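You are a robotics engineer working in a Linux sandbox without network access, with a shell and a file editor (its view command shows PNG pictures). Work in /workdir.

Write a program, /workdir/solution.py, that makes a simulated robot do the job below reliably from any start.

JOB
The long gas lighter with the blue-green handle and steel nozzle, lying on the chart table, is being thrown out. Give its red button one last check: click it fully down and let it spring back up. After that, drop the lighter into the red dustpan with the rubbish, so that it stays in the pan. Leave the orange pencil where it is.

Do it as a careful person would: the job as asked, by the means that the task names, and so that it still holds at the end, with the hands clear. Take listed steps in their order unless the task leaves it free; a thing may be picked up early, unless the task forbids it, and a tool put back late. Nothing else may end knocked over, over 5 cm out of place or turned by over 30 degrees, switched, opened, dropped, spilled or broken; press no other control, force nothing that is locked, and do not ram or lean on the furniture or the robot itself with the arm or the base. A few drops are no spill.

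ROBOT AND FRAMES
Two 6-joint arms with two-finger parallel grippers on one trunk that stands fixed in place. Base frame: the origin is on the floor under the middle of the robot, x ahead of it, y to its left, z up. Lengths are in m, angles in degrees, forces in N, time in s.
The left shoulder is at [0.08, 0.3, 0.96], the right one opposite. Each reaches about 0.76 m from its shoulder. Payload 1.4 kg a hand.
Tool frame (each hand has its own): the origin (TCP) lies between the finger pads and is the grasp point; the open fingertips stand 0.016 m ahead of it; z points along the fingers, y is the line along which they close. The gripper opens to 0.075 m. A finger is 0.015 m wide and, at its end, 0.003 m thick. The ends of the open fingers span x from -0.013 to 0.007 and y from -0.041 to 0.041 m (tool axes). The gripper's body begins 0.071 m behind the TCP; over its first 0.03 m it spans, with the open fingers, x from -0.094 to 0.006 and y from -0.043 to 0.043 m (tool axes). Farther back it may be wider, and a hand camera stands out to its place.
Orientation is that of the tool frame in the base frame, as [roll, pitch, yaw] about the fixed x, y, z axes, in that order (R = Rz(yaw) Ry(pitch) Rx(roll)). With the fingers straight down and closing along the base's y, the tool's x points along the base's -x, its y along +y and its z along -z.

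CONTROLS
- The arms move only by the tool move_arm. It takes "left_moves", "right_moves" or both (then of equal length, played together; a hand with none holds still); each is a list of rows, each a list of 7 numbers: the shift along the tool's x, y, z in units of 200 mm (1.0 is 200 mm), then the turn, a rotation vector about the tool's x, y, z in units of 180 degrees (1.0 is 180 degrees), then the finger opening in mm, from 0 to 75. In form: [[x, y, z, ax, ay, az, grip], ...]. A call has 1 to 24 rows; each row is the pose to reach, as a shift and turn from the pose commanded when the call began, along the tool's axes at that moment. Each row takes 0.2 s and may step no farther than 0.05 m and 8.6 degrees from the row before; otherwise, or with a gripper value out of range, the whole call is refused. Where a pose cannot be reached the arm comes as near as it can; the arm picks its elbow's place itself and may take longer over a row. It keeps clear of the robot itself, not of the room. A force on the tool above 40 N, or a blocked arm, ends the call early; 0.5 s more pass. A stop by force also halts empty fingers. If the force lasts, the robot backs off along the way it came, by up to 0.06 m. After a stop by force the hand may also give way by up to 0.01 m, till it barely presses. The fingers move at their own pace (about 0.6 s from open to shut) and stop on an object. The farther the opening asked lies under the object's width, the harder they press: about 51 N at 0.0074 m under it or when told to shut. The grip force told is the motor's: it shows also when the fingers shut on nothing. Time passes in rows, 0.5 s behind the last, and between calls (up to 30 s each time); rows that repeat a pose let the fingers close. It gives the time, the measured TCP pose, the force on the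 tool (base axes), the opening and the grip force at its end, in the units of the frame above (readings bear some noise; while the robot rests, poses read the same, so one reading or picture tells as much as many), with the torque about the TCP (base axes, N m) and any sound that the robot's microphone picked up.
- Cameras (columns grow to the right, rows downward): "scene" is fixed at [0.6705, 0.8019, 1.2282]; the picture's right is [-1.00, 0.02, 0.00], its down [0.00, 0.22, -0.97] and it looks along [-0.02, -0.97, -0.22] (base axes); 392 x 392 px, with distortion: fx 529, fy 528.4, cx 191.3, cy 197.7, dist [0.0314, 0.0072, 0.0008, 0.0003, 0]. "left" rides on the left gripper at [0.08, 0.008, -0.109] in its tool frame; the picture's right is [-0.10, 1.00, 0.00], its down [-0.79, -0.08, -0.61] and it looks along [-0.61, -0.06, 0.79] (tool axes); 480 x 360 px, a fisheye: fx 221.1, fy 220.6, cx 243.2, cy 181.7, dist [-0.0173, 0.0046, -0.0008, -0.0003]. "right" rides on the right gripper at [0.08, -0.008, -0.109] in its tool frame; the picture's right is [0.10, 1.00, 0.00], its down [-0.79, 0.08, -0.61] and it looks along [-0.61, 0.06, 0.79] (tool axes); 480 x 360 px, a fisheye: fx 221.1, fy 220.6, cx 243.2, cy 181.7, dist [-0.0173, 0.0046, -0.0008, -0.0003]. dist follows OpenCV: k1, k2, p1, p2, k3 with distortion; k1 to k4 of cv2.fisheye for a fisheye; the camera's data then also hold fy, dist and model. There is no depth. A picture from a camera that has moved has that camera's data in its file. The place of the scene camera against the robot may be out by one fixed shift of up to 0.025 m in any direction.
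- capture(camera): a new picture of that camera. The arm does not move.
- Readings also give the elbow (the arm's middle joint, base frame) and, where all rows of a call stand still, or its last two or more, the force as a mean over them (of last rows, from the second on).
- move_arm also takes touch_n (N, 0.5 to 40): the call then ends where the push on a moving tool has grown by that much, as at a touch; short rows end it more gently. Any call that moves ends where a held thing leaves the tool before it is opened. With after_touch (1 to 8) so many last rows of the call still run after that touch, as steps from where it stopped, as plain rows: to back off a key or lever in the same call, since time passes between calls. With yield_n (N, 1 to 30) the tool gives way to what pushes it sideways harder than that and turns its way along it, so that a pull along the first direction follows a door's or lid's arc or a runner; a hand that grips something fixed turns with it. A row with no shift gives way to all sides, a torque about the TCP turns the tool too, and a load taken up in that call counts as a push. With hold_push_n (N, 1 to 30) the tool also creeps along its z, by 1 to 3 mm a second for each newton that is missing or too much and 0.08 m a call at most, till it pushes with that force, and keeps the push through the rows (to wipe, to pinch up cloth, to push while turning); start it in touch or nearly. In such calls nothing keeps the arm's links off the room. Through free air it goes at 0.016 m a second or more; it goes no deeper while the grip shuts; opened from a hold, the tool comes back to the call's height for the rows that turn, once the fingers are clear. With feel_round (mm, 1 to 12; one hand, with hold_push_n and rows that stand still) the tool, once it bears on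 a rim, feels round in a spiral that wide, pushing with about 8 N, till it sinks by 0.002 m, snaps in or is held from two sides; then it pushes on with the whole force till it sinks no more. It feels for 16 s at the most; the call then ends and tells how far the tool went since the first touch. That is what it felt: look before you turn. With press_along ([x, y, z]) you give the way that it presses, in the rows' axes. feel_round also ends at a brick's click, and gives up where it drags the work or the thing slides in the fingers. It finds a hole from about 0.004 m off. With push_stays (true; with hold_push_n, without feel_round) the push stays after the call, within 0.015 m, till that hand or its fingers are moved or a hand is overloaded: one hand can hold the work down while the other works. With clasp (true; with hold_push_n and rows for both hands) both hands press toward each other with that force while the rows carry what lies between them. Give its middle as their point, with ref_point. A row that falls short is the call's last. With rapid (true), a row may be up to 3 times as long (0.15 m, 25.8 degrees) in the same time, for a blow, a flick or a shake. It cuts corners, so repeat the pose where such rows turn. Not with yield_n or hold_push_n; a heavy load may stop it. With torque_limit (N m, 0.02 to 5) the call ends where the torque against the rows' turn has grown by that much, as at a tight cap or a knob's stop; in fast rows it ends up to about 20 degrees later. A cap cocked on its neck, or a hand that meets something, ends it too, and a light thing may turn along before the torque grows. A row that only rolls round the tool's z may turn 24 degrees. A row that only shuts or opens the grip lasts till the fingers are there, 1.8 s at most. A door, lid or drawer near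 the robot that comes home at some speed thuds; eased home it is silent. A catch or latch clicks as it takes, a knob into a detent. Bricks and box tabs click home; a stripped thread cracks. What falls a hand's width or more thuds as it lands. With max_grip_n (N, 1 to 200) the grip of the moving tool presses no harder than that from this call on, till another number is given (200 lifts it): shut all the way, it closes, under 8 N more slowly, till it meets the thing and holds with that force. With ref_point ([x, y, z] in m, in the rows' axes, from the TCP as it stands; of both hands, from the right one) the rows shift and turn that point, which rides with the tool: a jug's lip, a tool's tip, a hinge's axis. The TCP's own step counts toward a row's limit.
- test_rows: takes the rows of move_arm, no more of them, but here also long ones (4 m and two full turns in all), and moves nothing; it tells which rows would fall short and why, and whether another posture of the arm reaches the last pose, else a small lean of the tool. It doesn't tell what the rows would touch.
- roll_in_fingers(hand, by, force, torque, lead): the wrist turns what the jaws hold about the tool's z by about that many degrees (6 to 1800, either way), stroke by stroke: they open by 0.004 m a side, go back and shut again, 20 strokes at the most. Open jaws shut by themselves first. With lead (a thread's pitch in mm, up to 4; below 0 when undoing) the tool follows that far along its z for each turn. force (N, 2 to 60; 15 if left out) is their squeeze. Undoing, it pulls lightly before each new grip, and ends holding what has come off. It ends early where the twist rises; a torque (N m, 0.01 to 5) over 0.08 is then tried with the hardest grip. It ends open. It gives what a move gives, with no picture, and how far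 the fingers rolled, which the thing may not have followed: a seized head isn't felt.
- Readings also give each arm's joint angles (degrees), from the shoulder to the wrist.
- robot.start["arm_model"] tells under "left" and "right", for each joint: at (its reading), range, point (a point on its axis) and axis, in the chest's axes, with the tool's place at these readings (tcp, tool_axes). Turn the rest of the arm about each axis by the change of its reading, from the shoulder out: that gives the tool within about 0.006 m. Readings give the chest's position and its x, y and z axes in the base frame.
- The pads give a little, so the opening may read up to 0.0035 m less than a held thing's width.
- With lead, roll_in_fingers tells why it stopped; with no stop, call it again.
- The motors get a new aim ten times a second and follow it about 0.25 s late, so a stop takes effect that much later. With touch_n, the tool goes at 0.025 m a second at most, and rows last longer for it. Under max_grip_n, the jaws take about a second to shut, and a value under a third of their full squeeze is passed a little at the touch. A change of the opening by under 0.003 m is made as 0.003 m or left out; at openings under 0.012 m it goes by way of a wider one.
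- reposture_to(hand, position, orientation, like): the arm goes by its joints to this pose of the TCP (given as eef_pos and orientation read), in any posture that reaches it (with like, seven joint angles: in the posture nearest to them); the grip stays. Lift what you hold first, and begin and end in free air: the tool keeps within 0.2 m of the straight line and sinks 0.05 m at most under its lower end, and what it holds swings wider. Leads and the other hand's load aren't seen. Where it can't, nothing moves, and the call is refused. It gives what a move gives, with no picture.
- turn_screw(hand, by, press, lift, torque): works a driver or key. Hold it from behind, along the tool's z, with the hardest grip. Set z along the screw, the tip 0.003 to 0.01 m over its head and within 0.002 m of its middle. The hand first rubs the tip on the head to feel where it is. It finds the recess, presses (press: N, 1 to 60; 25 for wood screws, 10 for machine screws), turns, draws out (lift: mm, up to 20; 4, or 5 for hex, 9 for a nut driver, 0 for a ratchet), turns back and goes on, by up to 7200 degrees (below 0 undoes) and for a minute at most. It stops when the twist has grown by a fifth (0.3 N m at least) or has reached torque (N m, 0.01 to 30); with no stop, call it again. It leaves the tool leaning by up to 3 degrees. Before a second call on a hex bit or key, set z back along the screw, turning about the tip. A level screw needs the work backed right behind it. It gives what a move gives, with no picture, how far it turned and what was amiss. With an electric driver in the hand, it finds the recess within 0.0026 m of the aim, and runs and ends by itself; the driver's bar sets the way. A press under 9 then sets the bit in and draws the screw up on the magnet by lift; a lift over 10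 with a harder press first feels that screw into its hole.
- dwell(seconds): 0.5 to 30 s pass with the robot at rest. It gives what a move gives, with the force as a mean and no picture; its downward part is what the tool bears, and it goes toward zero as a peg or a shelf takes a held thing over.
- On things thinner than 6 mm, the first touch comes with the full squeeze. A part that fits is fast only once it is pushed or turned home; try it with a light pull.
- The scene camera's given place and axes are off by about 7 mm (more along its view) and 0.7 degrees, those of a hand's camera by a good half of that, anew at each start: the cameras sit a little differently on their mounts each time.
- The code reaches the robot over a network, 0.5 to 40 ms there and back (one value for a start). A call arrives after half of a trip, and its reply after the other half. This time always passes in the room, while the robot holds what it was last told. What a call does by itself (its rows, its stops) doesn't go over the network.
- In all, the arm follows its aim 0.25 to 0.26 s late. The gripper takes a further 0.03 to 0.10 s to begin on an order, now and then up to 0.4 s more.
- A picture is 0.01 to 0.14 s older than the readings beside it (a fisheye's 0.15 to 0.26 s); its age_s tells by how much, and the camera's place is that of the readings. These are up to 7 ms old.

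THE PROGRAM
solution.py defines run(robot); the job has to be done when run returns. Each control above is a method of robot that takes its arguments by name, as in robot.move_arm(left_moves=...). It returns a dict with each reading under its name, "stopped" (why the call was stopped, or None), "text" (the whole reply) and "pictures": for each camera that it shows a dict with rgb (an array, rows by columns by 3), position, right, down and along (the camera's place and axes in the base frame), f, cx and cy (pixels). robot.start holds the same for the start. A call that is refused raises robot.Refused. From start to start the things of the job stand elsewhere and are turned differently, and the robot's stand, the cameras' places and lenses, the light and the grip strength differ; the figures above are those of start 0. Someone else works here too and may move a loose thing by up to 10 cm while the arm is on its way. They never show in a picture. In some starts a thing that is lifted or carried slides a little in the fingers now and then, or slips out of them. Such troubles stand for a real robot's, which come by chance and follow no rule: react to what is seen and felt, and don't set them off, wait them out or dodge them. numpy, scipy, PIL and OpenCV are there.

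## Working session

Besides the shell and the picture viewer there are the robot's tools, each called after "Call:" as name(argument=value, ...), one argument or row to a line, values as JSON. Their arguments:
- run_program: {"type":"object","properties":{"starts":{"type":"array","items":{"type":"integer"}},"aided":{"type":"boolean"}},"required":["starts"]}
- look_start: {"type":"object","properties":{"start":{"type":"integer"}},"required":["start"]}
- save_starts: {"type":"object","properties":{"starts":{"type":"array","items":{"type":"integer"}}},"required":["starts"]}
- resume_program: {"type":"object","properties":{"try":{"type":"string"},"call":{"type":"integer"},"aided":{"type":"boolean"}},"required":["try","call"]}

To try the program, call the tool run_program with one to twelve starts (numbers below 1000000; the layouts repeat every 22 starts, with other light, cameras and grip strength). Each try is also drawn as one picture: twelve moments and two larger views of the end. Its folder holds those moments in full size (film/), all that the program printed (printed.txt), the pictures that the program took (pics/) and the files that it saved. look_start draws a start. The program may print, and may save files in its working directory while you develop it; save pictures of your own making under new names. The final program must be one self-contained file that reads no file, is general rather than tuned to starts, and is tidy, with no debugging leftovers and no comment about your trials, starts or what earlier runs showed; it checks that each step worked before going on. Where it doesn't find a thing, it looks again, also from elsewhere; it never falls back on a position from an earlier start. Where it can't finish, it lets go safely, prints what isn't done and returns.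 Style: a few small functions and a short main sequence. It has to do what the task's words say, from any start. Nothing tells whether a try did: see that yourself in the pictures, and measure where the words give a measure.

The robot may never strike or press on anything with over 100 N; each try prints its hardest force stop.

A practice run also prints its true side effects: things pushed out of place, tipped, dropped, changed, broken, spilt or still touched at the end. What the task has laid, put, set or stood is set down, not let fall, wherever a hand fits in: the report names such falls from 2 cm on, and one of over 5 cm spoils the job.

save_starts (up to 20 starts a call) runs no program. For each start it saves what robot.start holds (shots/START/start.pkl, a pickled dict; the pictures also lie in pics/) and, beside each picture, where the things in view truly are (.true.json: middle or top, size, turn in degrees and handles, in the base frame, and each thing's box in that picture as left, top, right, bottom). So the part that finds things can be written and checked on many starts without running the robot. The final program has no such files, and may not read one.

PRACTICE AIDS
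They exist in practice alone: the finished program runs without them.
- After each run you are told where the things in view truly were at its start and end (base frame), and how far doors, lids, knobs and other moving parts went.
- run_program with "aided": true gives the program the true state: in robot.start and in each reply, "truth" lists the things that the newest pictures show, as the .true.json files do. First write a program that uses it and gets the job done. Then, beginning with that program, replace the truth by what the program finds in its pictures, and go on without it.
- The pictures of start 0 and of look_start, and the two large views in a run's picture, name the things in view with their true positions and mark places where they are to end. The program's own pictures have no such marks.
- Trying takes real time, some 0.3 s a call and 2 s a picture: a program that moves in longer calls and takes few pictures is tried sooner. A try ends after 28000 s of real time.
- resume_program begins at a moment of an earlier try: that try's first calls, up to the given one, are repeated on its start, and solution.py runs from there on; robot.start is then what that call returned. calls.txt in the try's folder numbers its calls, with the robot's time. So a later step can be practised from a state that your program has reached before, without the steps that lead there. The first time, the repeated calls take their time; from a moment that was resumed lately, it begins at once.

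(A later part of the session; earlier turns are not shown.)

```bash
cd /workdir/dev; cat p2b_room.py p3_chain.py p4_plan.py
```

```text
def mark_table(view, things):
    """Add masks of the bare table top, known by its tint round the things on it, of clutter and of the redder rim."""
    ring = np.vstack([place(thing) + disc(radius, 40) for thing in things for radius in (0.04, 0.08, 0.16)])
    tints, clear = view.colour("tint", ring)
    wooden = tints[(clear > 0.5) & (np.abs(tints[:, 0] - tints[:, 1] - 0.32) < 0.1) & (tints[:, 0] < 0.86)]
    green, blue = np.moveaxis(view.masks["tint"] - np.median(wooden if len(wooden) else tints, 0), -1, 0)
    bare = ramp(np.abs(green), 0.065, 0.035) * ramp(np.abs(blue), 0.11, 0.07)
    view.masks.update(bare=bare, clutter=cv2.dilate(1 - bare, np.ones((9, 9))),
                      rim=ramp(green, -0.02, -0.06) * ramp(blue, -0.02, -0.08))


def find_edge(view, things):
    """The visible length and the pose of the table's front edge, its x pointing across the table."""
    heading, distance = lattice(range(-70, 71, 2), np.arange(0.25, 0.66, 0.005)).T
    edges = about("z", heading) @ frame(np.outer(distance, [1, 0, 0]) + TABLE * UP)
    places = carry(inv(edges), [place(thing) for thing in things])
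    edges = edges @ frame(places.mean(1) * [0, 1, 0])
    strip = lattice([0], np.linspace(-0.5, 0.5, 41), [0])[:, None] + lattice((0.006, 0.016, 0.03), [0], [0])
    top, rim = (view.share(colour, carry(edges[:, None], strip * [side, 1, 1])) for colour, side in (("bare", 1), ("rim", -1)))
    lengths = (top * rim).mean(-1) * (np.abs(places[..., 0] - 0.22) < 0.23).all(1)
    return lengths.max(), edges[lengths.argmax()]


def find_radio(view, edge):
    """The likeness and the place of the best match for a yellow upright on a dark foot."""
    spots = carry(edge, lattice(np.arange(0.1, 0.4, 0.01), np.arange(-0.7, 0.7, 0.01), [0]))
    faces = spots[:, None] - 0.03 * unit((spots[:, None] - place(view.pose)) * [1, 1, 0])
    body, foot = (faces + np.outer(heights, UP) for heights in ((0.05, 0.07, 0.09, 0.11, 0.13), (0.005, 0.02)))
    likeness = view.share("yellow", body) * (1 + view.share("dark", foot) - view.share("yellow", foot))
    return likeness.max(), spots[likeness.argmax()]


# ---------------------------------------------------------------- kinematics

class Chain:
    """One arm in closed form. Joints: swivel, lift, elbow, wrist pitch, wrist yaw and roll, in degrees."""

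    LOW = np.array([-110, -60, 15, -72, -87, -118])
    HIGH = np.array([110, 110, 158, 101, 87, 118])

    def __init__(self, model, chest):
        points = np.array(model["point"]) + chest
        self.base = np.array([*points[0][:2], points[1][2]])
        self.offset = np.linalg.norm(points[1] - self.base)
        axis = unit(np.array(model["axis"][6]))
        wrist = points[6] + axis * dot(points[5] - points[6], axis)
        self.links = np.linalg.norm(np.diff([points[1], points[3], points[4], wrist], axis=0), axis=1)
        self.wrist = np.array(model["tool_axes"]) @ (wrist - chest - model["tcp"])

    def joints(self, pose):
        """The joints for tool poses; the elbow reads 0 where the pose is out of reach."""
        upper, fore, last = self.links
        wrist = carry(pose, [self.wrist])[..., 0, :] - self.base
        out = unit(wrist * [1, 1, 0])
        left = np.cross(UP, out)
        x, y, z = (pose[..., :3, k] for k in range(3))
        link = unit(z - left * dot(z, left)[..., None])
        hinge = np.cross(link, left)
        reach = wrist - last * link - self.offset * out
        r, h = dot(reach, out), reach[..., 2]
        elbow = np.arccos(np.clip((r * r + h * h - upper ** 2 - fore ** 2) / (2 * upper * fore), -1, 1))
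        lift = np.arctan2(r, h) - np.arctan2(fore * np.sin(elbow), upper + fore * np.cos(elbow))
        pitch = (np.arctan2(dot(link, out), link[..., 2]) - lift - elbow + np.pi) % (2 * np.pi) - np.pi
        return np.degrees(np.stack([np.radians(bearing(out)), lift, elbow, pitch, np.arcsin(dot(z, left)),
                                    np.arctan2(dot(y, hinge), -dot(x, hinge))], -1))

    def pose(self, joints):
        swivel, lift, elbow, pitch, yaw, roll = joints
        pose = frame(self.base, [0, 0, swivel]) @ frame([self.offset, 0, 0])
        for angle, length in zip((lift, elbow, pitch), self.links):
            pose = pose @ about("y", angle) @ frame(length * UP)
        return pose @ about("x", -yaw) @ about("z", roll) @ frame(-self.wrist)

    def slack(self, pose):
        """Degrees left to the nearest joint limit; a nearly straight elbow counts as one."""
        joints = self.joints(pose)
        return np.minimum(joints - self.LOW, self.HIGH - joints).min(-1)

    def nearest(self, pose):
        """The joints for a pose; if it is out of reach, those that keep its place and come closest in turn."""
        joints = self.joints(pose)
        if self.slack(pose) > 0:
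            return joints

        def miss(angles):
            error = inv(pose) @ self.pose(angles)
            return np.r_[1000 * place(error), rotvec(error)]

        return least_squares(miss, np.clip(joints, self.LOW + 1, self.HIGH - 1), bounds=(self.LOW, self.HIGH)).x

    def lifted(self, pose, height):
        """The pose raised straight up, leaning as a turn of the shoulder would make it, so that it stays in reach."""
        away = unit((carry(pose, [self.wrist])[..., 0, :] - self.base) * [1, 1, 0])
        angle = np.degrees(height / dot(place(pose) - self.base, away))
        return frame(place(pose) + height * UP, np.cross(away, UP) * angle[..., None]) @ frame(-place(pose)) @ pose

    def path(self, first, last, step=0.035):
        """Poses with the joints turning evenly from the first angles to the last, in steps that fit a row."""
        for count in itertools.count(int(np.abs(last - first).max() / 8) + 1):
            poses = np.array([self.pose(q) for q in np.linspace(first, last, count + 1)])
            steps = inv(poses[:-1]) @ poses[1:]
            if all(np.linalg.norm(place(s)) < step and np.linalg.norm(rotvec(s)) < 8 for s in steps):
                return poses

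    def sinking(self, joints):
        """How far the fingertips sink for each joint's turn, in metres a radian."""
        heights = [carry(self.pose(joints + step), [FINGERTIP])[0, 2] for step in 0.01 * np.eye(7, 6)]
        return (heights[6] - np.array(heights[:6])) / np.radians(0.01)


# ---------------------------------------------------------------- planning

FINGERS_DOWN = about("y", 180)
HOVER = 0.08
JAWS_APART, JAWS_OPEN = 0.046, 0.075
GRIP_PLACES = (-0.03, 0.005, 0.035)
INSTRUMENT_DEPTH, INSTRUMENT_HEIGHT = 0.345, 0.17
RADIO_RADIUS, RADIO_HEIGHT = 0.06, 0.29
RELAY_COST = 5


def filled(corners, spacing):
    """Points on all lines between the corners, thinned to the given spacing."""
    shares = np.linspace(0, 1, 9)[:, None, None, None]
    points = np.vstack([corners, (corners[:, None] * shares + corners[None] * (1 - shares)).reshape(-1, 3)])
    return points[np.unique(np.round(points / spacing), axis=0, return_index=True)[1]]


def hand_points(opening):
    """Points that stand for the gripper, its camera and the wrist in clearance checks."""
    parts = hand_parts(opening)
    camera = lattice([0.074, 0.1], [-0.018, 0.018], [-0.105, -0.133])
    stalk = lattice(np.linspace(0, 0.07, 5), [0], [-0.115])
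    tips = np.vstack([blade[blade[:, 2] > 0] for blade in parts[:2]])
    return np.vstack([tips, camera, stalk] + [filled(blade, 0.012) for blade in parts[:2]]
                     + [filled(part, 0.03) for part in parts[2:]])


def wrist_motor(chain, pose):
    """Points on the motor that stands out from the wrist."""
    wrist = carry(pose, [chain.wrist])
    left = np.cross(UP, unit((wrist - chain.base) * [1, 1, 0]))
    out = unit(np.cross(pose[..., None, :3, 2], left))
    ring = lattice([0.1], [-0.033, 0.033], [-0.033, 0.033])
    return wrist + out * ring[:, :1] + left * ring[:, 1:2] + np.cross(out, left) * ring[:, 2:]


LIGHTER_POINTS = np.vstack([lattice(np.linspace(-0.058, 0.058, 9), [-0.012, 0.012], [-0.01, 0.01]),
                            lattice(np.linspace(0.07, NOZZLE_END, 12), [0], [0])])


class World:
    """Where things are, as last seen, and a picture of the whole table."""

    def __init__(self):
        self.lighter = self.pan = self.edge = self.radio = self.overview = None

    def middle(self):
        """The place to look at: between the things, or straight ahead while neither has been seen."""
        known = [place(pose) for pose in (self.lighter, self.pan) if pose is not None]
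        return np.mean(known or [[0.7, 0, TABLE]], 0)

    def depth(self, points):
        """How far points lie behind the table's front edge."""
        return (points - place(self.edge)) @ self.edge[:3, 0]

    def pan_heights(self, points, margin):
        """The pan's height under each point, all its parts being wider by the margin."""
        x, y = np.moveaxis(((points - place(self.pan)) @ self.pan[:3, :3])[..., :2], -1, 0)
        y = np.abs(y)
        footprint = (x > PAN_BACK - margin) & (x < PAN_LIP + margin) & (y < PAN_SIDE + margin)
        hollow = (x > PAN_BACK + 0.012 + margin) & (y < PAN_SIDE - 0.003 - margin)
        grip = (x > PAN_GRIP - margin) & (x < PAN_BACK + 0.012 + margin) & (y < 0.013 + margin)
        floor = np.where(x > PAN_STEP - margin, STEP_HEIGHT, 0.002)
        wall = np.interp(x - margin, [PAN_KNEE, PAN_LIP], [PAN_HEIGHT, 0])
        return np.where(grip, PAN_TOP, footprint * np.where(hollow, floor, np.maximum(wall, floor)))

    def gap(self, points, margin):
        """The least height of a set of points over the things under them; below 0 also among the instruments."""
        gaps = points[..., 2] - TABLE
        barred = np.zeros(gaps.shape, bool)
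        if self.edge is not None:
            barred |= (self.depth(points) > INSTRUMENT_DEPTH - margin) & (gaps > INSTRUMENT_HEIGHT - margin)
        if self.radio is not None:
            barred |= (np.linalg.norm((points - self.radio)[..., :2], axis=-1) < RADIO_RADIUS + margin) & (gaps < RADIO_HEIGHT)
        if self.pan is not None:
            gaps = gaps - self.pan_heights(points, margin)
        return np.where(barred, -0.05, gaps).min(-1)


def body(chain, poses, opening):
    return np.concatenate([carry(poses, hand_points(opening)), wrist_motor(chain, poses)], -2)


def strain(chain, poses):
    """A cost for coming near the joints' limits; infinite beyond them."""
    slack = chain.slack(poses)
    return np.where(slack > 3, 2 * ramp(slack, 15, 3) ** 2, np.inf)


def crowding(world, chain, poses, opening):
    """A cost for coming near other things, at the poses and on the way down to them; infinite for a hit."""
    points = body(chain, poses, opening)
    cost = sum(price * (world.gap(points, margin) < 0) for margin, price in ((0.002, np.float64(1e9)), (0.008, 3), (0.016, 1), (0.028, 0.5)))
    cost = cost + 1e9 * (world.gap(body(chain, chain.lifted(poses, HOVER), opening), 0.004) < 0)
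    bulk = points[..., np.r_[hand_points(opening)[:, 2] < -0.02, [True] * 4], :]
    return np.where(cost < 1e9, cost + 8 * ramp(world.gap(bulk, 0.004), 0.025, 0.005) ** 2, np.inf)


def cheapest(costs, extra, count=1):
    """Indices and totals of the best candidates, working out the dear extra cost only as far as needed."""
    order = np.argsort(costs)[:min(np.isfinite(costs).sum(), 3000)]
    totals = np.full(len(order), np.inf)
    for first in range(0, len(order), 150):
        batch = order[first:first + 150]
        if costs[batch[0]] > np.sort(totals)[:count][-1]:
            break
        totals[first:first + 150] = costs[batch] + extra(batch)
    best = [k for k in np.argsort(totals)[:count] if np.isfinite(totals[k])]
    return order[best], totals[best]


def ground_frame(lighter):
    """The lighter's frame turned about its length so that z is as near as can be to straight up."""
    pose = lighter.copy()
    pose[:3, 1] = unit(np.cross(UP, pose[:3, 0]))
    pose[:3, 2] = np.cross(pose[:3, 0], pose[:3, 1])
    return pose


def plan_press(world, chain):
    """The cost and the tool's pose, in the lighter's frame, for the shut fingertips on the button."""
    yaw, pitch, roll = lattice(range(0, 360, 15), range(-36, 37, 6), range(-60, 61, 6)).T
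    poses = about("z", yaw) @ about("x", roll) @ about("y", pitch) @ FINGERS_DOWN
    down = -poses[:, 2, :3]
    contact = FINGERTIP + np.clip(5 * down, -1, 1) * [0.004, 0.002, 0]
    poses[:, :3, 3] = BUTTON - (poses[:, :3, :3] @ contact[..., None])[..., 0]
    tools = world.lighter @ poses
    costs = ((pitch / 20) ** 2 + (roll / 20) ** 2 + strain(chain, tools)
             + 0.8 * np.sin(np.radians(yaw)) ** 2 + 0.8 * np.sin(np.radians(yaw / 2)) ** 2)

    def extra(batch):
        bulk = carry(poses[batch], hand_points(0)[hand_points(0)[:, 2] < -0.02])
        over = (np.abs(bulk[..., 1]) < 0.025) & (bulk[..., 0] > -0.07) & (bulk[..., 2] < 0.03 - 0.01 * (bulk[..., 0] > 0.07))
        return crowding(world, chain, tools[batch], 0) + np.where(over.any(-1), np.inf, 0)

    best, total = cheapest(costs, extra)
    return (total[0], poses[best[0]]) if len(best) else (np.inf, None)


def grasps(places):
    """Tool poses on the handle, in the lighter's ground frame, and their costs: a row of rolls for each hold."""
    x, flip, pitch, roll = lattice(places, (0, 180), range(-36, 37, 9), range(-21, 22, 7)).T
    poses = about("x", roll) @ about("z", flip) @ about("y", pitch) @ FINGERS_DOWN
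    poses[:, :3, 3] = np.outer(x, [1, 0, 0]) - poses[:, :3, 2] * [0.007, FINGERTIP[2], 0]
    tips = carry(poses, lattice([-0.005, 0.007], [-JAWS_APART / 2, JAWS_APART / 2], [0.016]))
    costs = (pitch / 28) ** 2 + (roll / 14) ** 2 + (roll / 13) ** 4 + ((x - 0.005) / 0.04) ** 2
    return raised(poses, -0.008 - tips[..., 2].min(-1)).reshape(-1, 7, 4, 4), costs.reshape(-1, 7)


def plan_grasps(world, chain, places):
    """The cost and the best tool pose of each hold that the arm can take on the lighter as it lies."""
    poses, costs = grasps(places)
    tools = ground_frame(world.lighter) @ poses
    costs = costs + strain(chain, tools)
    in_reach = np.isfinite(costs)
    costs[in_reach] += crowding(world, chain, tools[in_reach], JAWS_APART)
    return [(row.min(), rolls[row.argmin()]) for row, rolls in zip(costs, poses) if np.isfinite(row.min())]


def gripped(grasp):
    """The tool in the lighter's frame once the pads lie flat on the handle, with z on the side of the wrist."""
    lighter = inv(grasp)
    x = unit(lighter[:3, 0] * [1, 0, 1])
    z = np.cross(x, [0, 1, 0]) * -np.sign(x[0])
    lighter[:3] = np.transpose([x, np.cross(z, x), z, place(lighter) * [1, 0, 1]])
    return inv(lighter)


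def misplacement(poses):
    """How badly the lighter lies at these poses in the pan's frame: near or over its walls, or out over the lip."""
    butt, neck, tip, middle = np.moveaxis(carry(poses, lattice([-0.052, 0.052, NOZZLE_END, 0.068], [0], [0])), -2, 0)
    cost = (np.hypot(middle[..., 0], middle[..., 1]) / 0.05) ** 2
    for point, radius in ((butt, 0.016), (neck, 0.016), (tip, 0.005)):
        room = np.minimum(PAN_SIDE - 0.003 - np.abs(point[..., 1]), point[..., 0] - PAN_BACK - 0.012) - radius
        front = (PAN_LIP if point is tip else PAN_STEP - radius) - point[..., 0]
        cost = cost + (np.minimum(room - 0.018, 0) / 0.009) ** 2 + (np.minimum(front - 0.005, 0) / 0.018) ** 2
    return cost


@functools.cache
def pan_spots():
    """Good poses for the lighter in the pan's frame, a few for each direction, and their costs."""
    spots = []
    for yaw in range(0, 360, 6):
        poses = frame(lattice(np.arange(-0.06, 0.07, 0.01), np.arange(-0.08, 0.09, 0.01), [0.014]), [0, 0, yaw])
        poses = poses @ frame([-0.068, 0, 0])
        costs = misplacement(poses)
        spots += [(poses[k], costs[k]) for k in np.argsort(costs)[[0, 1, 2, 4, 6, 9, 13, 18, 24]] if costs[k] < 20]
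    return np.array([pose for pose, _ in spots]), np.array([cost for _, cost in spots])


def plan_release(world, chain, hold, spots=None):
    """The cost and the tool's pose for letting go in the pan or at other spots; `hold` is the tool in the lighter's frame."""
    poses, spot_costs = spots or (world.pan @ pan_spots()[0], pan_spots()[1])
    pitch, roll = lattice(range(-30, 31, 10), range(-80, 81, 10)).T
    leans = about("y", pitch) @ about("x", roll)
    clear = np.concatenate([carry(leans, LIGHTER_POINTS), carry(leans @ hold, hand_points(JAWS_APART))], 1)
    rise = np.maximum(-0.010 - clear[..., 2].min(-1), 0)
    lighters = (poses[:, None] @ raised(leans, rise)).reshape(-1, 4, 4)
    rise = np.tile(rise, len(poses))
    tools = lighters @ hold
    costs = (spot_costs[:, None] + (pitch / 25) ** 2 + (roll / 45) ** 2).ravel() + (rise / 0.02) ** 2 + strain(chain, tools)
    extra_rise = np.zeros(len(costs))

    def extra(batch):
        bulk = body(chain, tools[batch], JAWS_APART)
        low = np.minimum(world.gap(bulk, 0.012) - 0.003, world.gap(carry(lighters[batch], LIGHTER_POINTS), 0.003))
        extra_rise[batch] = more = np.maximum(-low, 0)
        final = raised(tools[batch], more)
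        return (((rise[batch] + more) ** 2 - rise[batch] ** 2) / 0.02 ** 2 + crowding(world, chain, final, JAWS_APART)
                + np.where(chain.slack(final) > 3, 0, np.inf))

    best, total = cheapest(costs, extra)
    if len(best): k=best[0]; globals()['DBG']=[float(x) for x in (round(spot_costs[k//len(pitch)],1),pitch[k%len(pitch)],roll[k%len(pitch)],round((rise[k]+extra_rise[k])*1000))] #dbg
    return (total[0], raised(tools[best[0]], extra_rise[best[0]])) if len(best) else (np.inf, None)


def table_spots(world, arms):
    """Free poses for the lighter on the table, and the cost of bringing it to the pan from each."""
    grid = lattice(np.arange(0.06, 0.2, 0.025), np.arange(-0.3, 0.31, 0.025), range(0, 360, 15))
    spots = world.edge @ frame(grid * [1, 1, 0] + 0.014 * UP, grid * [0, 0, 1])
    points = carry(spots, LIGHTER_POINTS)
    spots = spots[(world.gap(points, 0.035) > 0.003) & (world.depth(points).min(-1) > 0.04)]
    onward = np.full(len(spots), np.inf)
    for arm, (poses, costs) in itertools.product(arms, zip(*grasps(GRIP_PLACES))):
        totals = costs + strain(arm.chain, spots[:, None] @ poses) + plan_release(world, arm.chain, gripped(poses[3]))[0]
        better = np.flatnonzero(totals.min(-1) < onward)
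        hands = body(arm.chain, spots[better] @ poses[totals[better].argmin(-1)], JAWS_APART)
        onward[better] = np.minimum(onward[better], totals[better].min(-1) + 6 * (world.gap(hands, 0.03) < 0))
    footprint = lattice(np.linspace(-0.07, 0.2, 16), [-0.025, 0, 0.025], [-0.014])
    costs = RELAY_COST + onward + 20 * world.overview.share("clutter", carry(spots, footprint))
    best = np.argsort(costs)[:900]
    return spots[best], costs[best]


def plan_carry(world, arms, options):
    """Of options (cost, arm, grasp), the best arm, grasp and pose for letting go: in the pan, or else on the way to it."""
    best = np.inf, None, None, None
    for relay in (False, True):
        spots = table_spots(world, arms) if relay else None
        for cost, arm, grasp in sorted(options, key=lambda option: option[0]):
            if cost + relay * RELAY_COST < best[0]:
                more, release = plan_release(world, arm.chain, gripped(grasp), spots)
                if cost + more < best[0]: keep = arm.name, relay, cost + more, cost, 'spot/pitch/roll/rise', DBG, 'tilts', np.degrees(np.arccos(-grasp[2, 2])), np.degrees(np.arccos(-release[2, 2])), 'x', 1000 * grasp[0, 3] #dbg
                best = min(best, (cost + more, arm, grasp, release), key=lambda plan: plan[0])
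        if best[0] < 2 * RELAY_COST:
            break
    if best[1] is None:
        raise Trouble("no hand can bring the lighter to the pan")
    note('CARRY plan', *keep) #dbg
    return best[1:]
```

```bash
cd /workdir/dev; cat p5_arm.py p6_survey.py
```

```text
# ---------------------------------------------------------------- the arms

class Arm:
    """One arm. `aim` holds its joints as commanded, `joints` as read; `held` is the tool in the held lighter's frame."""

    PLAY = np.array([0.15, 0.55, 0.4, 0.3, 0.2, 0.2])
    STIFFNESS = np.array([70, 70, 70, 30, 10, 10])
    OPEN_TIPS = np.array([[0.0065, -0.0394, 0.016], [0.0065, 0.0394, 0.016]])

    def __init__(self, robot, name):
        self.robot, self.name = robot, name
        self.chain = Chain(robot.start["arm_model"][name], np.array(robot.start["chest position"]))
        self.read(robot.start)
        self.opening, self.aim, self.held = JAWS_OPEN, self.joints, None
        self.parking = self.lookout(self.chain.base * [1, 2, 1] + [0.8, 0, 0], reach=0.26)
        self.mount = inv(self.pose) @ View(robot.start["pictures"][name]).pose

    def read(self, reply):
        turn = Rotation.from_euler("xyz", reply[f"{self.name}_orientation"], degrees=True)
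        self.pose = frame(reply[f"{self.name}_eef_pos"], np.degrees(turn.as_rotvec()))
        self.joints = self.chain.joints(self.pose)
        self.force = np.array(reply[f"{self.name}_wrist_force"])
        self.width = reply[f"{self.name}_gripper_width"]
        self.stopped = reply.get("stopped")
        LOG.append(('read', self.name, {k: v for k, v in reply.items() if k != 'pictures'})) #dbg

    def play(self, poses):
        """Shift the command as from the first of these poses to the others, till the arm is stopped."""
        for first in range(0, len(poses) - 1, 24):
            steps = inv(poses[first]) @ poses[first + 1:first + 25]
            rows = [np.r_[place(step) / 0.2, rotvec(step) / 180, 1000 * self.opening].tolist() for step in steps]
            self.read(self.robot.move_arm(**{f"{self.name}_moves": rows}))
            if self.stopped:
                self.aim = self.joints
                note('STOPPED', self.stopped) #dbg
                return

    def command(self, joints, step=0.035):
        before = self.aim, self.joints #dbg
        poses, self.aim = self.chain.path(self.aim, joints, step), joints
        self.play(poses)
        LOG.append(('cmd', self.name, *before, joints, self.joints, self.force)) #dbg

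    def move(self, goal, step=0.035):
        """Go to a pose, taking up the play that friction leaves in each joint."""
        error = self.chain.nearest(goal) - self.joints
        lag = np.clip(self.aim - self.joints, -self.PLAY, self.PLAY)
        self.aim = self.joints + lag
        self.command(self.joints + error + np.where(np.abs(error) > 0.1, np.sign(error) * self.PLAY, lag), step)
        if self.stopped:
            raise Trouble(f"the {self.name} arm was stopped ({self.stopped})")

    def settle(self, goal, within=0.002):
        """Go gently to a pose and correct what is left. False if something holds the hand up."""
        for _ in range(3):
            self.move(goal, 0.015)
            error = place(self.pose - goal)
            note('settle', _, 1000 * error, 'slack', round(float(self.chain.slack(goal))), self.force) #dbg
            if error[2] > 0.009 or np.linalg.norm(error * [1, 1, 0.6]) < within:
                break
        return error[2] <= 0.009

    def rise(self, height):
        self.move(self.chain.lifted(self.pose, height), 0.015)

    def fingers(self, opening):
        if opening != self.opening:
            self.opening = opening
            self.play(np.array([np.eye(4)] * 3))

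    def holding(self):
        return self.opening == 0 and 0.018 < self.width < 0.036

    def look(self):
        self.read(self.robot.dwell(seconds=0.5))
        return self.view(self.robot.capture(camera=self.name)["pictures"][self.name])

    def view(self, picture):
        view = View(picture)
        view.pose, view.tool = self.pose @ self.mount, self.pose
        for part in hand_parts(self.width):
            view.hide(carry(self.pose, part))
        LOG.append(('view', self.name, picture, view.pose, self.pose, self.width)) #dbg
        return view

    def calibrate(self, views):
        """Shift the camera's mount so that the open fingertips lie where the pictures show them."""
        view, tips = views[0], carry(views[0].tool, self.OPEN_TIPS)
        for some in [views] + [[one] for one in views]:
            seen = fingertips(some, view.pixels(tips))
            fit = least_squares(lambda mm: (view.pixels(tips - view.pose[:3, :3] @ mm / 1000) - seen).ravel(), np.zeros(3))
            note('calib', self.name, fit.x, fit.fun) #dbg
            if np.abs(fit.fun).max() < 1.4 and np.linalg.norm(fit.x) < 22:
                self.mount = self.mount @ frame(fit.x / 1000)
                return

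    def lookout(self, target, turn=0, reach=0.35):
        """A pose high and close to the body from which the camera sees the table round a target, or to one side of it."""
        swivel = frame(self.chain.base, [0, 0, np.clip(bearing(target - self.chain.base), -45, 45)])
        pose = swivel @ frame([reach, 0, 0.16], [0, -32, 0]) @ FINGERS_DOWN
        wrist = frame(carry(pose, [self.chain.wrist])[0])
        return wrist @ about("z", turn) @ inv(wrist) @ pose

    def outline(self, poses):
        """Points of the hand and of what it holds, at these poses of the tool."""
        points = body(self.chain, poses, self.opening)
        return np.concatenate([points, carry(poses @ inv(self.held), LIGHTER_POINTS)], -2) if self.holding() else points


# ---------------------------------------------------------------- getting about

def routes(arm, goal):
    """Ways to a pose as lists of joint angles: level ones at several heights, then ones with a detour."""
    chain = arm.chain
    for detour, level in itertools.product(range(3), TABLE + PAN_TOP + np.array([0.016, 0.04, 0.07, 0.11])):
        first, last = (chain.nearest(chain.lifted(pose, max(level - arm.outline(pose)[:, 2].min(), 0)))
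                       for pose in (arm.pose, goal))
        if not detour:
            yield [first, last]
        elif arm.holding():
            yield [first, np.r_[first[:5], last[5]] if detour == 1 else np.r_[last[:5], first[5]], last]
        else:
            yield [first, chain.nearest(arm.lookout(place(arm.pose if detour == 1 else goal))), last]


def travel(arm, world, goal):
    """Go to a pose by the first way that keeps the hand and its load above the pan and clear of the rest."""
    tried = []
    for stops in routes(arm, goal):
        points = arm.outline(np.vstack([arm.chain.path(first, last) for first, last in zip(stops, stops[1:])]))
        tried.append((min(world.gap(points, 0.015).min(), points[..., 2].min() - TABLE - PAN_TOP), stops))
        if tried[-1][0] > 0.01:
            break
    room, stops = max(tried, key=lambda route: route[0])
    note('travel', arm.name, len(tried), 1000 * room, arm.chain.nearest(goal)) #dbg
    for stop in [arm.chain.pose(joints) for joints in stops] + [goal]:
        if not alike(arm.pose, stop, 0.006, 2):
            arm.move(stop)


def make_room(arm, arms, world):
    """Park the other arm, unless it holds the lighter."""
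    for other in arms:
        if other is not arm and not other.holding() and not alike(other.pose, other.parking, 0.04, 10):
            travel(other, world, other.parking)


def overviews(arms, world):
    """Pictures of the table from one place after another. A hand that holds the lighter stays where it is."""
    for turn in (0, 35, -35):
        for arm in sorted(arms, key=lambda arm: np.linalg.norm(arm.chain.base - world.middle())):
            if not arm.holding():
                make_room(arm, arms, world)
                travel(arm, world, arm.lookout(world.middle(), turn))
                arm.fingers(JAWS_OPEN)
                yield arm.look()
    make_room(None, arms, world)
    yield View(arms[0].robot.capture(camera="scene")["pictures"]["scene"])


def findings(view, world):
    """What a picture shows, as names with merits and values; a merit over 1 is beyond doubt."""
    lighter, pan = find_both(view)
    together = 0.3 * bool(lighter and pan and min(lighter.merit, pan.merit) > 1)
    sightings = {name: sighting for name, sighting in (("lighter", lighter), ("pan", pan)) if sighting}
    for name, sighting in sightings.items():
        yield name, sighting.merit + together, sighting.level
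    if sightings and view.fisheye:
        things = [sighting.level for sighting in sightings.values()]
        mark_table(view, things)
        length, edge = find_edge(view, things)
        likeness, radio = find_radio(view, edge)
        note('room', length, 1000 * place(edge) @ edge[:3, 0], bearing(edge[:3, 0]), 'radio', likeness, 1000 * radio) #dbg
        if length > 0.08:
            yield "edge", length / 0.2, edge
        if length > 0.08 and likeness > 1.2:
            yield "radio", likeness / 1.4, radio
        if lighter:
            view.hide_lighter(lighter.pose)
            yield "overview", lighter.merit + together, view


def survey(arms, world, needs, views=()):
    """Look from more and more places till the things needed have been seen well."""
    merits = dict.fromkeys(needs, 0)
    for batch in itertools.chain([views], ([view] for view in overviews(arms, world))):
        for name, merit, value in itertools.chain(*(findings(view, world) for view in batch)):
            if merit > merits.get(name, np.inf):
                merits[name] = merit
                setattr(world, name, value)
        if min(merits.values()) > 1:
            break
    if world.radio is None:
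        merits.pop("radio", None)
    if min(merits.values()) == 0:
        raise Trouble(f"the {min(merits, key=merits.get)} is nowhere to be seen")


def get_ready(arms, world):
    """Raise the hands, set their cameras right and take in the table."""
    scene = View(arms[0].robot.start["pictures"]["scene"])
    world.lighter, world.pan = (sighting and sighting.level for sighting in find_both(scene))
    views = []
    for arm in arms:
        first = arm.view(arm.robot.start["pictures"][arm.name])
        arm.move(raised(arm.pose, 0.06))
        arm.move(arm.lookout(world.middle()))
        views.append(arm.look())
        arm.calibrate([views[-1], first])
        views[-1].pose = arm.pose @ arm.mount
        arm.move(arm.parking)
    survey(arms, world, ("lighter", "pan", "edge", "radio", "overview"), views)


def line_up(arms, world, planner):
    """Bring a hand over the lighter, planning anew till it lies where the plan has it."""
    for _ in range(4):
        arm, offset, opening = planner(arms, world)
        planned = world.lighter
        make_room(arm, arms, world)
        arm.fingers(opening)
        travel(arm, world, arm.chain.lifted(planned @ offset, HOVER))
        lighter, pan = find_both(arm.look())
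        if not lighter:
            break
        world.lighter, shift = lighter.level, place(lighter.level - planned)
        if pan and pan.merit > 0.9:
            world.pan = pan.level
        elif np.linalg.norm(shift) < 0.045:
            world.pan = frame(shift * [1, 1, 0]) @ world.pan  # so small a shift is the camera's, and holds for both
        if alike(planned, world.lighter, 0.02, 7):
            return arm, offset, lighter.pose
    raise Trouble("the lighter is not where it was")


def descend(arm, lighter, offset, heights):
    """Come down towards a pose in the lighter's frame, getting right above it at each height."""
    for height in heights:
        for _ in range(3):
            if not arm.settle(arm.chain.lifted(lighter @ offset, height)):
                raise Trouble("something is in the hand's way")
            sighting = track(arm.look(), LIGHTER, lighter)
            if not sighting:
                raise Trouble("the lighter has moved")
            lighter = sighting.pose
            note('tip', height, 1000 * carry(inv(lighter) @ arm.pose, [FINGERTIP])[0], 'want', 1000 * carry(offset, [FINGERTIP])[0]) #dbg
            if np.hypot(*place(arm.pose - lighter @ offset)[:2]) < 0.0028:
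                break
    return lighter
```

```bash
cd /workdir/dev; cat p7_job.py p9_debug.py
```

```text
# ---------------------------------------------------------------- the click

PRESS_FORCE = 32


def upright(lighter):
    return lighter[2, 2] > 0.8


def choose_press(arms, world):
    """The shut fingertips on the button or, if the lighter lies on its side, the open fingers round it."""
    if upright(world.lighter):
        plans = [(*plan_press(world, arm.chain), arm, 0) for arm in arms]
    else:
        plans = [(cost, inv(world.lighter) @ ground_frame(world.lighter) @ grasp, arm, JAWS_APART)
                 for arm in arms for cost, grasp in plan_grasps(world, arm.chain, BUTTON[:1])]
    cost, offset, arm, opening = min(plans, key=lambda plan: plan[0], default=[None] * 4)
    if offset is None:
        raise Trouble("the button is out of reach")
    note('PRESS plan', arm.name, cost, 'tilt', np.degrees(np.arccos(-offset[2, 2])), 'yaw', bearing(-offset[:3, 0])) #dbg
    return arm, offset, opening


def bear_down(arm):
    """Press straight down with rising force, by bending each joint as such a force would. True if it got there."""
    rest, bend = arm.aim, np.degrees(arm.chain.sinking(arm.joints) / arm.STIFFNESS)
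    newtons = 0
    while newtons < 60 and arm.force[2] < PRESS_FORCE and not arm.stopped:
        newtons += np.clip(PRESS_FORCE + 1 - arm.force[2], 2, 7)
        arm.command(rest + newtons * bend, 0.008)
        note('bear', newtons, arm.force, 1000 * place(arm.pose)) #dbg
    return newtons < 60


def on_button(arm, offset):
    """Whether the picture shows the fingertips on the button."""
    sighting = track(arm.look(), LIGHTER, arm.pose @ inv(offset), 0.008, 5.0)
    note('ON BUTTON', sighting and 1000 * (carry(inv(sighting.pose) @ arm.pose, [FINGERTIP])[0] - BUTTON)) #dbg
    return sighting and np.hypot(*(carry(inv(sighting.pose) @ arm.pose, [FINGERTIP])[0] - BUTTON)[:2]) < 0.011


def press(arm, lighter, offset):
    arm.settle(arm.chain.lifted(lighter @ offset, 0.016))
    arm.move(raised(lighter @ offset, -0.003), 0.005)
    note('CONTACT', 1000 * (carry(inv(lighter) @ arm.pose, [FINGERTIP])[0] - carry(offset, [FINGERTIP])[0]), arm.force) #dbg
    rest = arm.aim
    pressed = bear_down(arm) and on_button(arm, offset)
    arm.command(rest, 0.015)
    return pressed


def pinch(arm, lighter, offset):
    arm.settle(lighter @ offset)
    arm.fingers(0)
    pressed = arm.holding() and track(arm.look(), LIGHTER, lighter)
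    arm.fingers(JAWS_APART)
    return pressed


def click(arms, world):
    arm, offset, lighter = line_up(arms, world, choose_press)
    lighter = descend(arm, lighter, offset, (0.035, 0.016))
    pressed = (press if upright(world.lighter) else pinch)(arm, lighter, offset)
    arm.rise(0.02)
    arm.rise(HOVER - 0.02)
    if not pressed:
        raise Trouble("the button did not go down")


# ---------------------------------------------------------------- the disposal

def choose_grasp(arms, world):
    """The grasp that is best together with the way of letting go that it leads to; never one on the button."""
    places = GRIP_PLACES if upright(world.lighter) else (-0.03, -0.005)
    options = [(cost, arm, grasp) for arm in arms for cost, grasp in plan_grasps(world, arm.chain, places)]
    arm, grasp, _ = plan_carry(world, arms, options)
    return arm, inv(world.lighter) @ ground_frame(world.lighter) @ grasp, JAWS_APART


def look_past_load(arm):
    """Measure how the lighter sits in the fingers, and give the picture with the lighter masked out."""
    view, hinge = arm.look(), frame([0, 0, 0.005])
    if not arm.holding():
        raise Trouble("the lighter is not in the fingers")
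    starts = (arm.pose @ hinge @ about("y", pitch) @ inv(arm.held @ hinge) for pitch in (0, -20, 20))
    sighting = track_any(view, LIGHTER, starts, 0.008, 5.0)
    if sighting:
        arm.held = inv(sighting.pose) @ arm.pose
    view.hide_lighter(arm.pose @ inv(arm.held))
    note('hold', arm.width * 1000, 1000 * place(gripped(arm.held)), rotvec(gripped(arm.held) @ inv(FINGERS_DOWN))) #dbg
    return view


def pick_up(arms, world):
    arm, offset, lighter = line_up(arms, world, choose_grasp)
    lighter = descend(arm, lighter, offset, (0.035, 0.012))
    arm.settle(lighter @ offset)
    arm.held = inv(lighter) @ arm.pose
    note('before grip', 1000 * place(arm.held), 1000 * place(offset), arm.force) #dbg
    arm.fingers(0)
    if not arm.holding():
        arm.fingers(JAWS_APART)
        raise Trouble("the fingers missed the handle")
    arm.rise(0.04)
    look_past_load(arm)
    return arm


def in_pan(pan, lighter):
    """Whether the handle lies over the pan's floor and the nozzle is not far out."""
    x, y, _ = carry(inv(pan) @ lighter, lattice([-0.045, 0.068, NOZZLE_END], [0], [0])).T
    note('in pan', 1000 * x, 1000 * y) #dbg
    outside = np.max([PAN_BACK - x, x - [PAN_LIP, PAN_STEP, PAN_LIP], np.abs(y) - PAN_SIDE], 0)
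    return (outside < [0, 0, 0.04]).all()


def line_up_release(arm, arms, world):
    """Carry the lighter over its place, planning anew if it has slid or the pan stands elsewhere. Gives the tool's goal."""
    for _ in range(4):
        hold, planned = gripped(arm.held), world.pan
        goal = plan_carry(world, arms, [(0, arm, hold)])[2]
        travel(arm, world, arm.chain.lifted(goal, HOVER))
        view = look_past_load(arm)
        if in_pan(planned, goal @ inv(hold)):
            around = planned @ frame(np.vstack([disc(0, 1), disc(0.045, 6), disc(0.09, 12)]))
            pan = track_any(view, PAN, around, 0.02, 4.0)
            if not pan:
                raise Trouble("the pan is not where it was")
            note('pan', pan.match, pan.seen, 1000 * place(inv(planned) @ pan.pose), rotvec(inv(planned) @ pan.pose)); LOG.append(('fit', 'red', pan.pose)) #dbg
            world.pan, goal = levelled(pan.pose, frame()), pan.pose @ inv(planned) @ goal
        if alike(hold, gripped(arm.held), 0.008, 8) and alike(planned, world.pan, 0.02, 7):
            return goal
    raise Trouble("the lighter does not keep still over the pan")


def release(arm, goal):
    if not arm.settle(arm.chain.lifted(goal, 0.025), 0.005):
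        raise Trouble("something is in the lighter's way")
    arm.settle(goal, 0.005)
    arm.robot.capture(camera='scene') #dbg
    arm.fingers(JAWS_APART)
    arm.robot.capture(camera='scene') #dbg
    arm.move(arm.chain.lifted(arm.pose @ frame([0, 0, -0.03]), 0.02), 0.01)
    arm.rise(HOVER - 0.02)


def throw_out(arms, world):
    """Move the lighter till it is seen lying in the pan; it may be set down on the way for a better grasp."""
    for _ in range(5):
        holder = next(filter(Arm.holding, arms), None)
        if not holder and in_pan(world.pan, world.lighter):
            return
        holder = holder or pick_up(arms, world)
        release(holder, line_up_release(holder, arms, world))
        survey(arms, world, ("lighter", "pan", "overview"))
    raise Trouble("the lighter does not come to lie in the pan")


# ---------------------------------------------------------------- the job

def back_off(arms):
    for arm in arms:
        if arm.opening == 0 and not arm.holding():
            arm.fingers(JAWS_APART)
        height = arm.pose[2, 3] - TABLE
        if height < HOVER:
            arm.rise(HOVER + 0.02 - height)


def attempt(step, arms, world, tries):
    """Do a step; after any trouble, back off, take a new look at the table and begin the step again."""
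    for count in range(1, tries + 1):
        try:
            if count > 1:
                back_off(arms)
                survey(arms, world, ["pan"] if any(map(Arm.holding, arms)) else ["lighter", "pan", "overview"])
            return step(arms, world)
        except Trouble as trouble: #dbg
            note('TROUBLE', trouble) #dbg
            if count == tries: #dbg
                raise #dbg
        except Trouble:
            if count == tries:
                raise


def let_go(arms, world):
    """Set down what is held on whatever lies under it, and take the hands away."""
    for arm in filter(Arm.holding, arms):
        arm.command(arm.chain.nearest(raised(arm.pose, -max(world.gap(arm.outline(arm.pose), 0.005), 0))), 0.01)
        arm.fingers(JAWS_APART)
    with contextlib.suppress(Trouble):
        back_off(arms)


def run(robot):
    arms, world = [Arm(robot, name) for name in ("left", "right")], World()
    to_do = ["click the lighter's button", "drop the lighter into the dustpan"]
    try:
        get_ready(arms, world)
        attempt(click, arms, world, 5)
        to_do.pop(0)
        attempt(throw_out, arms, world, 8)
    except (Trouble, robot.Refused) as trouble:
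        print(f"Not done: {'; '.join(to_do)}. Reason: {trouble}.")
        let_go(arms, world)


_run = run
def run(robot):
    import pickle, traceback, time
    globals()['ROBOT'] = robot
    t0 = time.process_time()
    try:
        _run(robot)
    except Exception:
        note(traceback.format_exc()); print(traceback.format_exc()[-600:])
    pickle.dump(LOG, open('log.pkl', 'wb'))
    open('notes.txt', 'w').write('\n'.join(e[1] for e in LOG if e[0] == 'note') + '\n')
    print('cpu', round(time.process_time() - t0))
```

```bash
cd /workdir; ls runs; cat dev/brief.sh; cat dev/t7.py; cat dev/load.py; cat dev/moved.py
```

```text
003_start0
004_start0
005_start0
006_start1
006_start2
007_start0
008_start1
008_start2
008_start3
008_start4
008_start5
008_start6
009_start11
009_start2
009_start3
009_start5
009_start6
009_start8
010_start10
010_start12
010_start13
010_start14
010_start15
010_start16
010_start7
010_start9
#!/bin/bash
for d in $(ls -d ../runs/$1*); do echo "== $(basename $d)"; grep -E "${2:-TROUBLE|plan|ON BUTTON|STOPPED|Traceback|Error}" $d/notes.txt | sed 's/spot\/pitch\/roll\/rise //' | cut -c1-130; done
exec(open('load.py').read())
import multiprocessing as mp, types
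def world_of(s):
    T=truth(s); w=World(); w.lighter=true_lighter(T['long gas lighter']); w.pan=true_pan(T['dustpan'])
    dr=T['top navigation drawer']; n=-unit(np.array(dr['axis'])); w.edge=frame(np.array(dr['centre'])-n*(.631-.458),[0,0,bearing(n)])
    w.edge=w.edge@frame([0,carry(inv(w.edge),[w.middle()])[0,1],0]); w.edge[2,3]=TABLE
    w.radio=np.array(T['portable radio']['centre']) if 'portable radio' in T else None
    w.overview=types.SimpleNamespace(share=lambda c,p:np.zeros(len(p)))
    return w
d=start(0); A=[types.SimpleNamespace(name=h,chain=Chain(d['arm_model'][h],np.array(d['chest position']))) for h in('left','right')]
def one(s):
    w=world_of(s); t0=time.time(); line=f'{s:2d} '
    for k in range(3):
        arm,G,R=plan_carry(w,A,[(c,a,g) for a in A for c,g in plan_grasps(w,a.chain,(-0.03,0.005,0.035))])
        line+=LOG[-1][1]+f' {time.time()-t0:.0f}s'
        if 'True' not in LOG[-1][1]: break
        L=R@inv(gripped(G)); w.lighter=levelled(L,LIGHTER.rests[0]); line+=f' -> {place(L).round(2)} {bearing(L[:3,0]):.0f}\n     '
    return line
if __name__=='__main__':
    with mp.Pool(2) as P: print('\n'.join(P.map(one,eval(sys.argv[1]),1)))
import time
for _f in "p0_head.py p1_shapes.py p2_vision.py p2b_room.py p3_chain.py p4_plan.py p5_arm.py p6_survey.py p7_job.py".split(): exec(compile(open('/workdir/dev/'+_f).read(),_f,'exec'))
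from util import *
def toolpose(r,h):
    return frame(r[h+'_eef_pos'],np.degrees(Rotation.from_euler('xyz',r[h+'_orientation'],degrees=True).as_rotvec()))
def true_lighter(t):
    return frame(t['centre'],[0,0,t['yaw']])@frame([-0.0675,0,0])
def true_pan(t):
    return frame([*t['centre'][:2],TABLE],[0,0,t['yaw']])@frame([0.0415,0,0])
def draw(view,items,k=2,box=None):
    im=view.rgb.astype(np.uint8).copy(); im[view.clear<.5]=im[view.clear<.5]//2+np.array([0,0,50],np.uint8)
    im=cv2.resize(im,None,fx=k,fy=k,interpolation=cv2.INTER_CUBIC)
    for thing,pose in items:
        for part in thing.parts:
            pts,edge,n,found,seen=edges_near(view,pose,part,2.5)
            for u,f in zip(view.pixels(carry(pose,pts)),found):
                cv2.circle(im,tuple(np.clip((u+.5)*k-.5,-99,9999).round().astype(int).tolist()),1,(0,255,0) if f else (255,0,255),-1)
        if thing is LIGHTER:
            u=view.pixels(carry(pose,[[NOZZLE_END,0,0]]))[0]; cv2.circle(im,tuple(np.clip((u+.5)*k-.5,-99,9999).round().astype(int).tolist()),3,(255,255,0),1)
    if box: im=im[box[1]*k:box[3]*k,box[0]*k:box[2]*k]
    return im
import pickle,glob,sys,numpy as np
for path in sorted(sum([glob.glob(f'/workdir/runs/{a}*/log.pkl') for a in sys.argv[1:]],[])):
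    L=pickle.load(open(path,'rb')); last={}; note=''
    for e in L:
        if e[0]=='note': note=e[1][:40]
        if e[0]=='read':
            held=e[2][e[1]+'_gripper_width']
            for t in e[2].get('truth',[]):
                if 'size' not in t: continue
                n=t['name']; c=np.array(t['centre'])
                if n in last and np.linalg.norm(c-last[n][0])>0.008 and not (n.startswith('long') and (0.02<held<0.035 or c[2]>0.91 or last[n][0][2]>0.91)):
                    print(path.split('/')[-2],f"t={e[2]['time']}",n,last[n][0],last[n][1],'->',c,t['yaw'],t['tilt'],'|',e[1],e[2][e[1]+'_eef_pos'],note)
                last[n]=(c,t['yaw'])
```

```bash
cd /workdir; ls runs/010*16*; cat runs/010*_16*/notes.txt 2>/dev/null | head -90
```

```text
calls.txt
film
film.png
log.pkl
notes.txt
pics
printed.txt
solution.py
```

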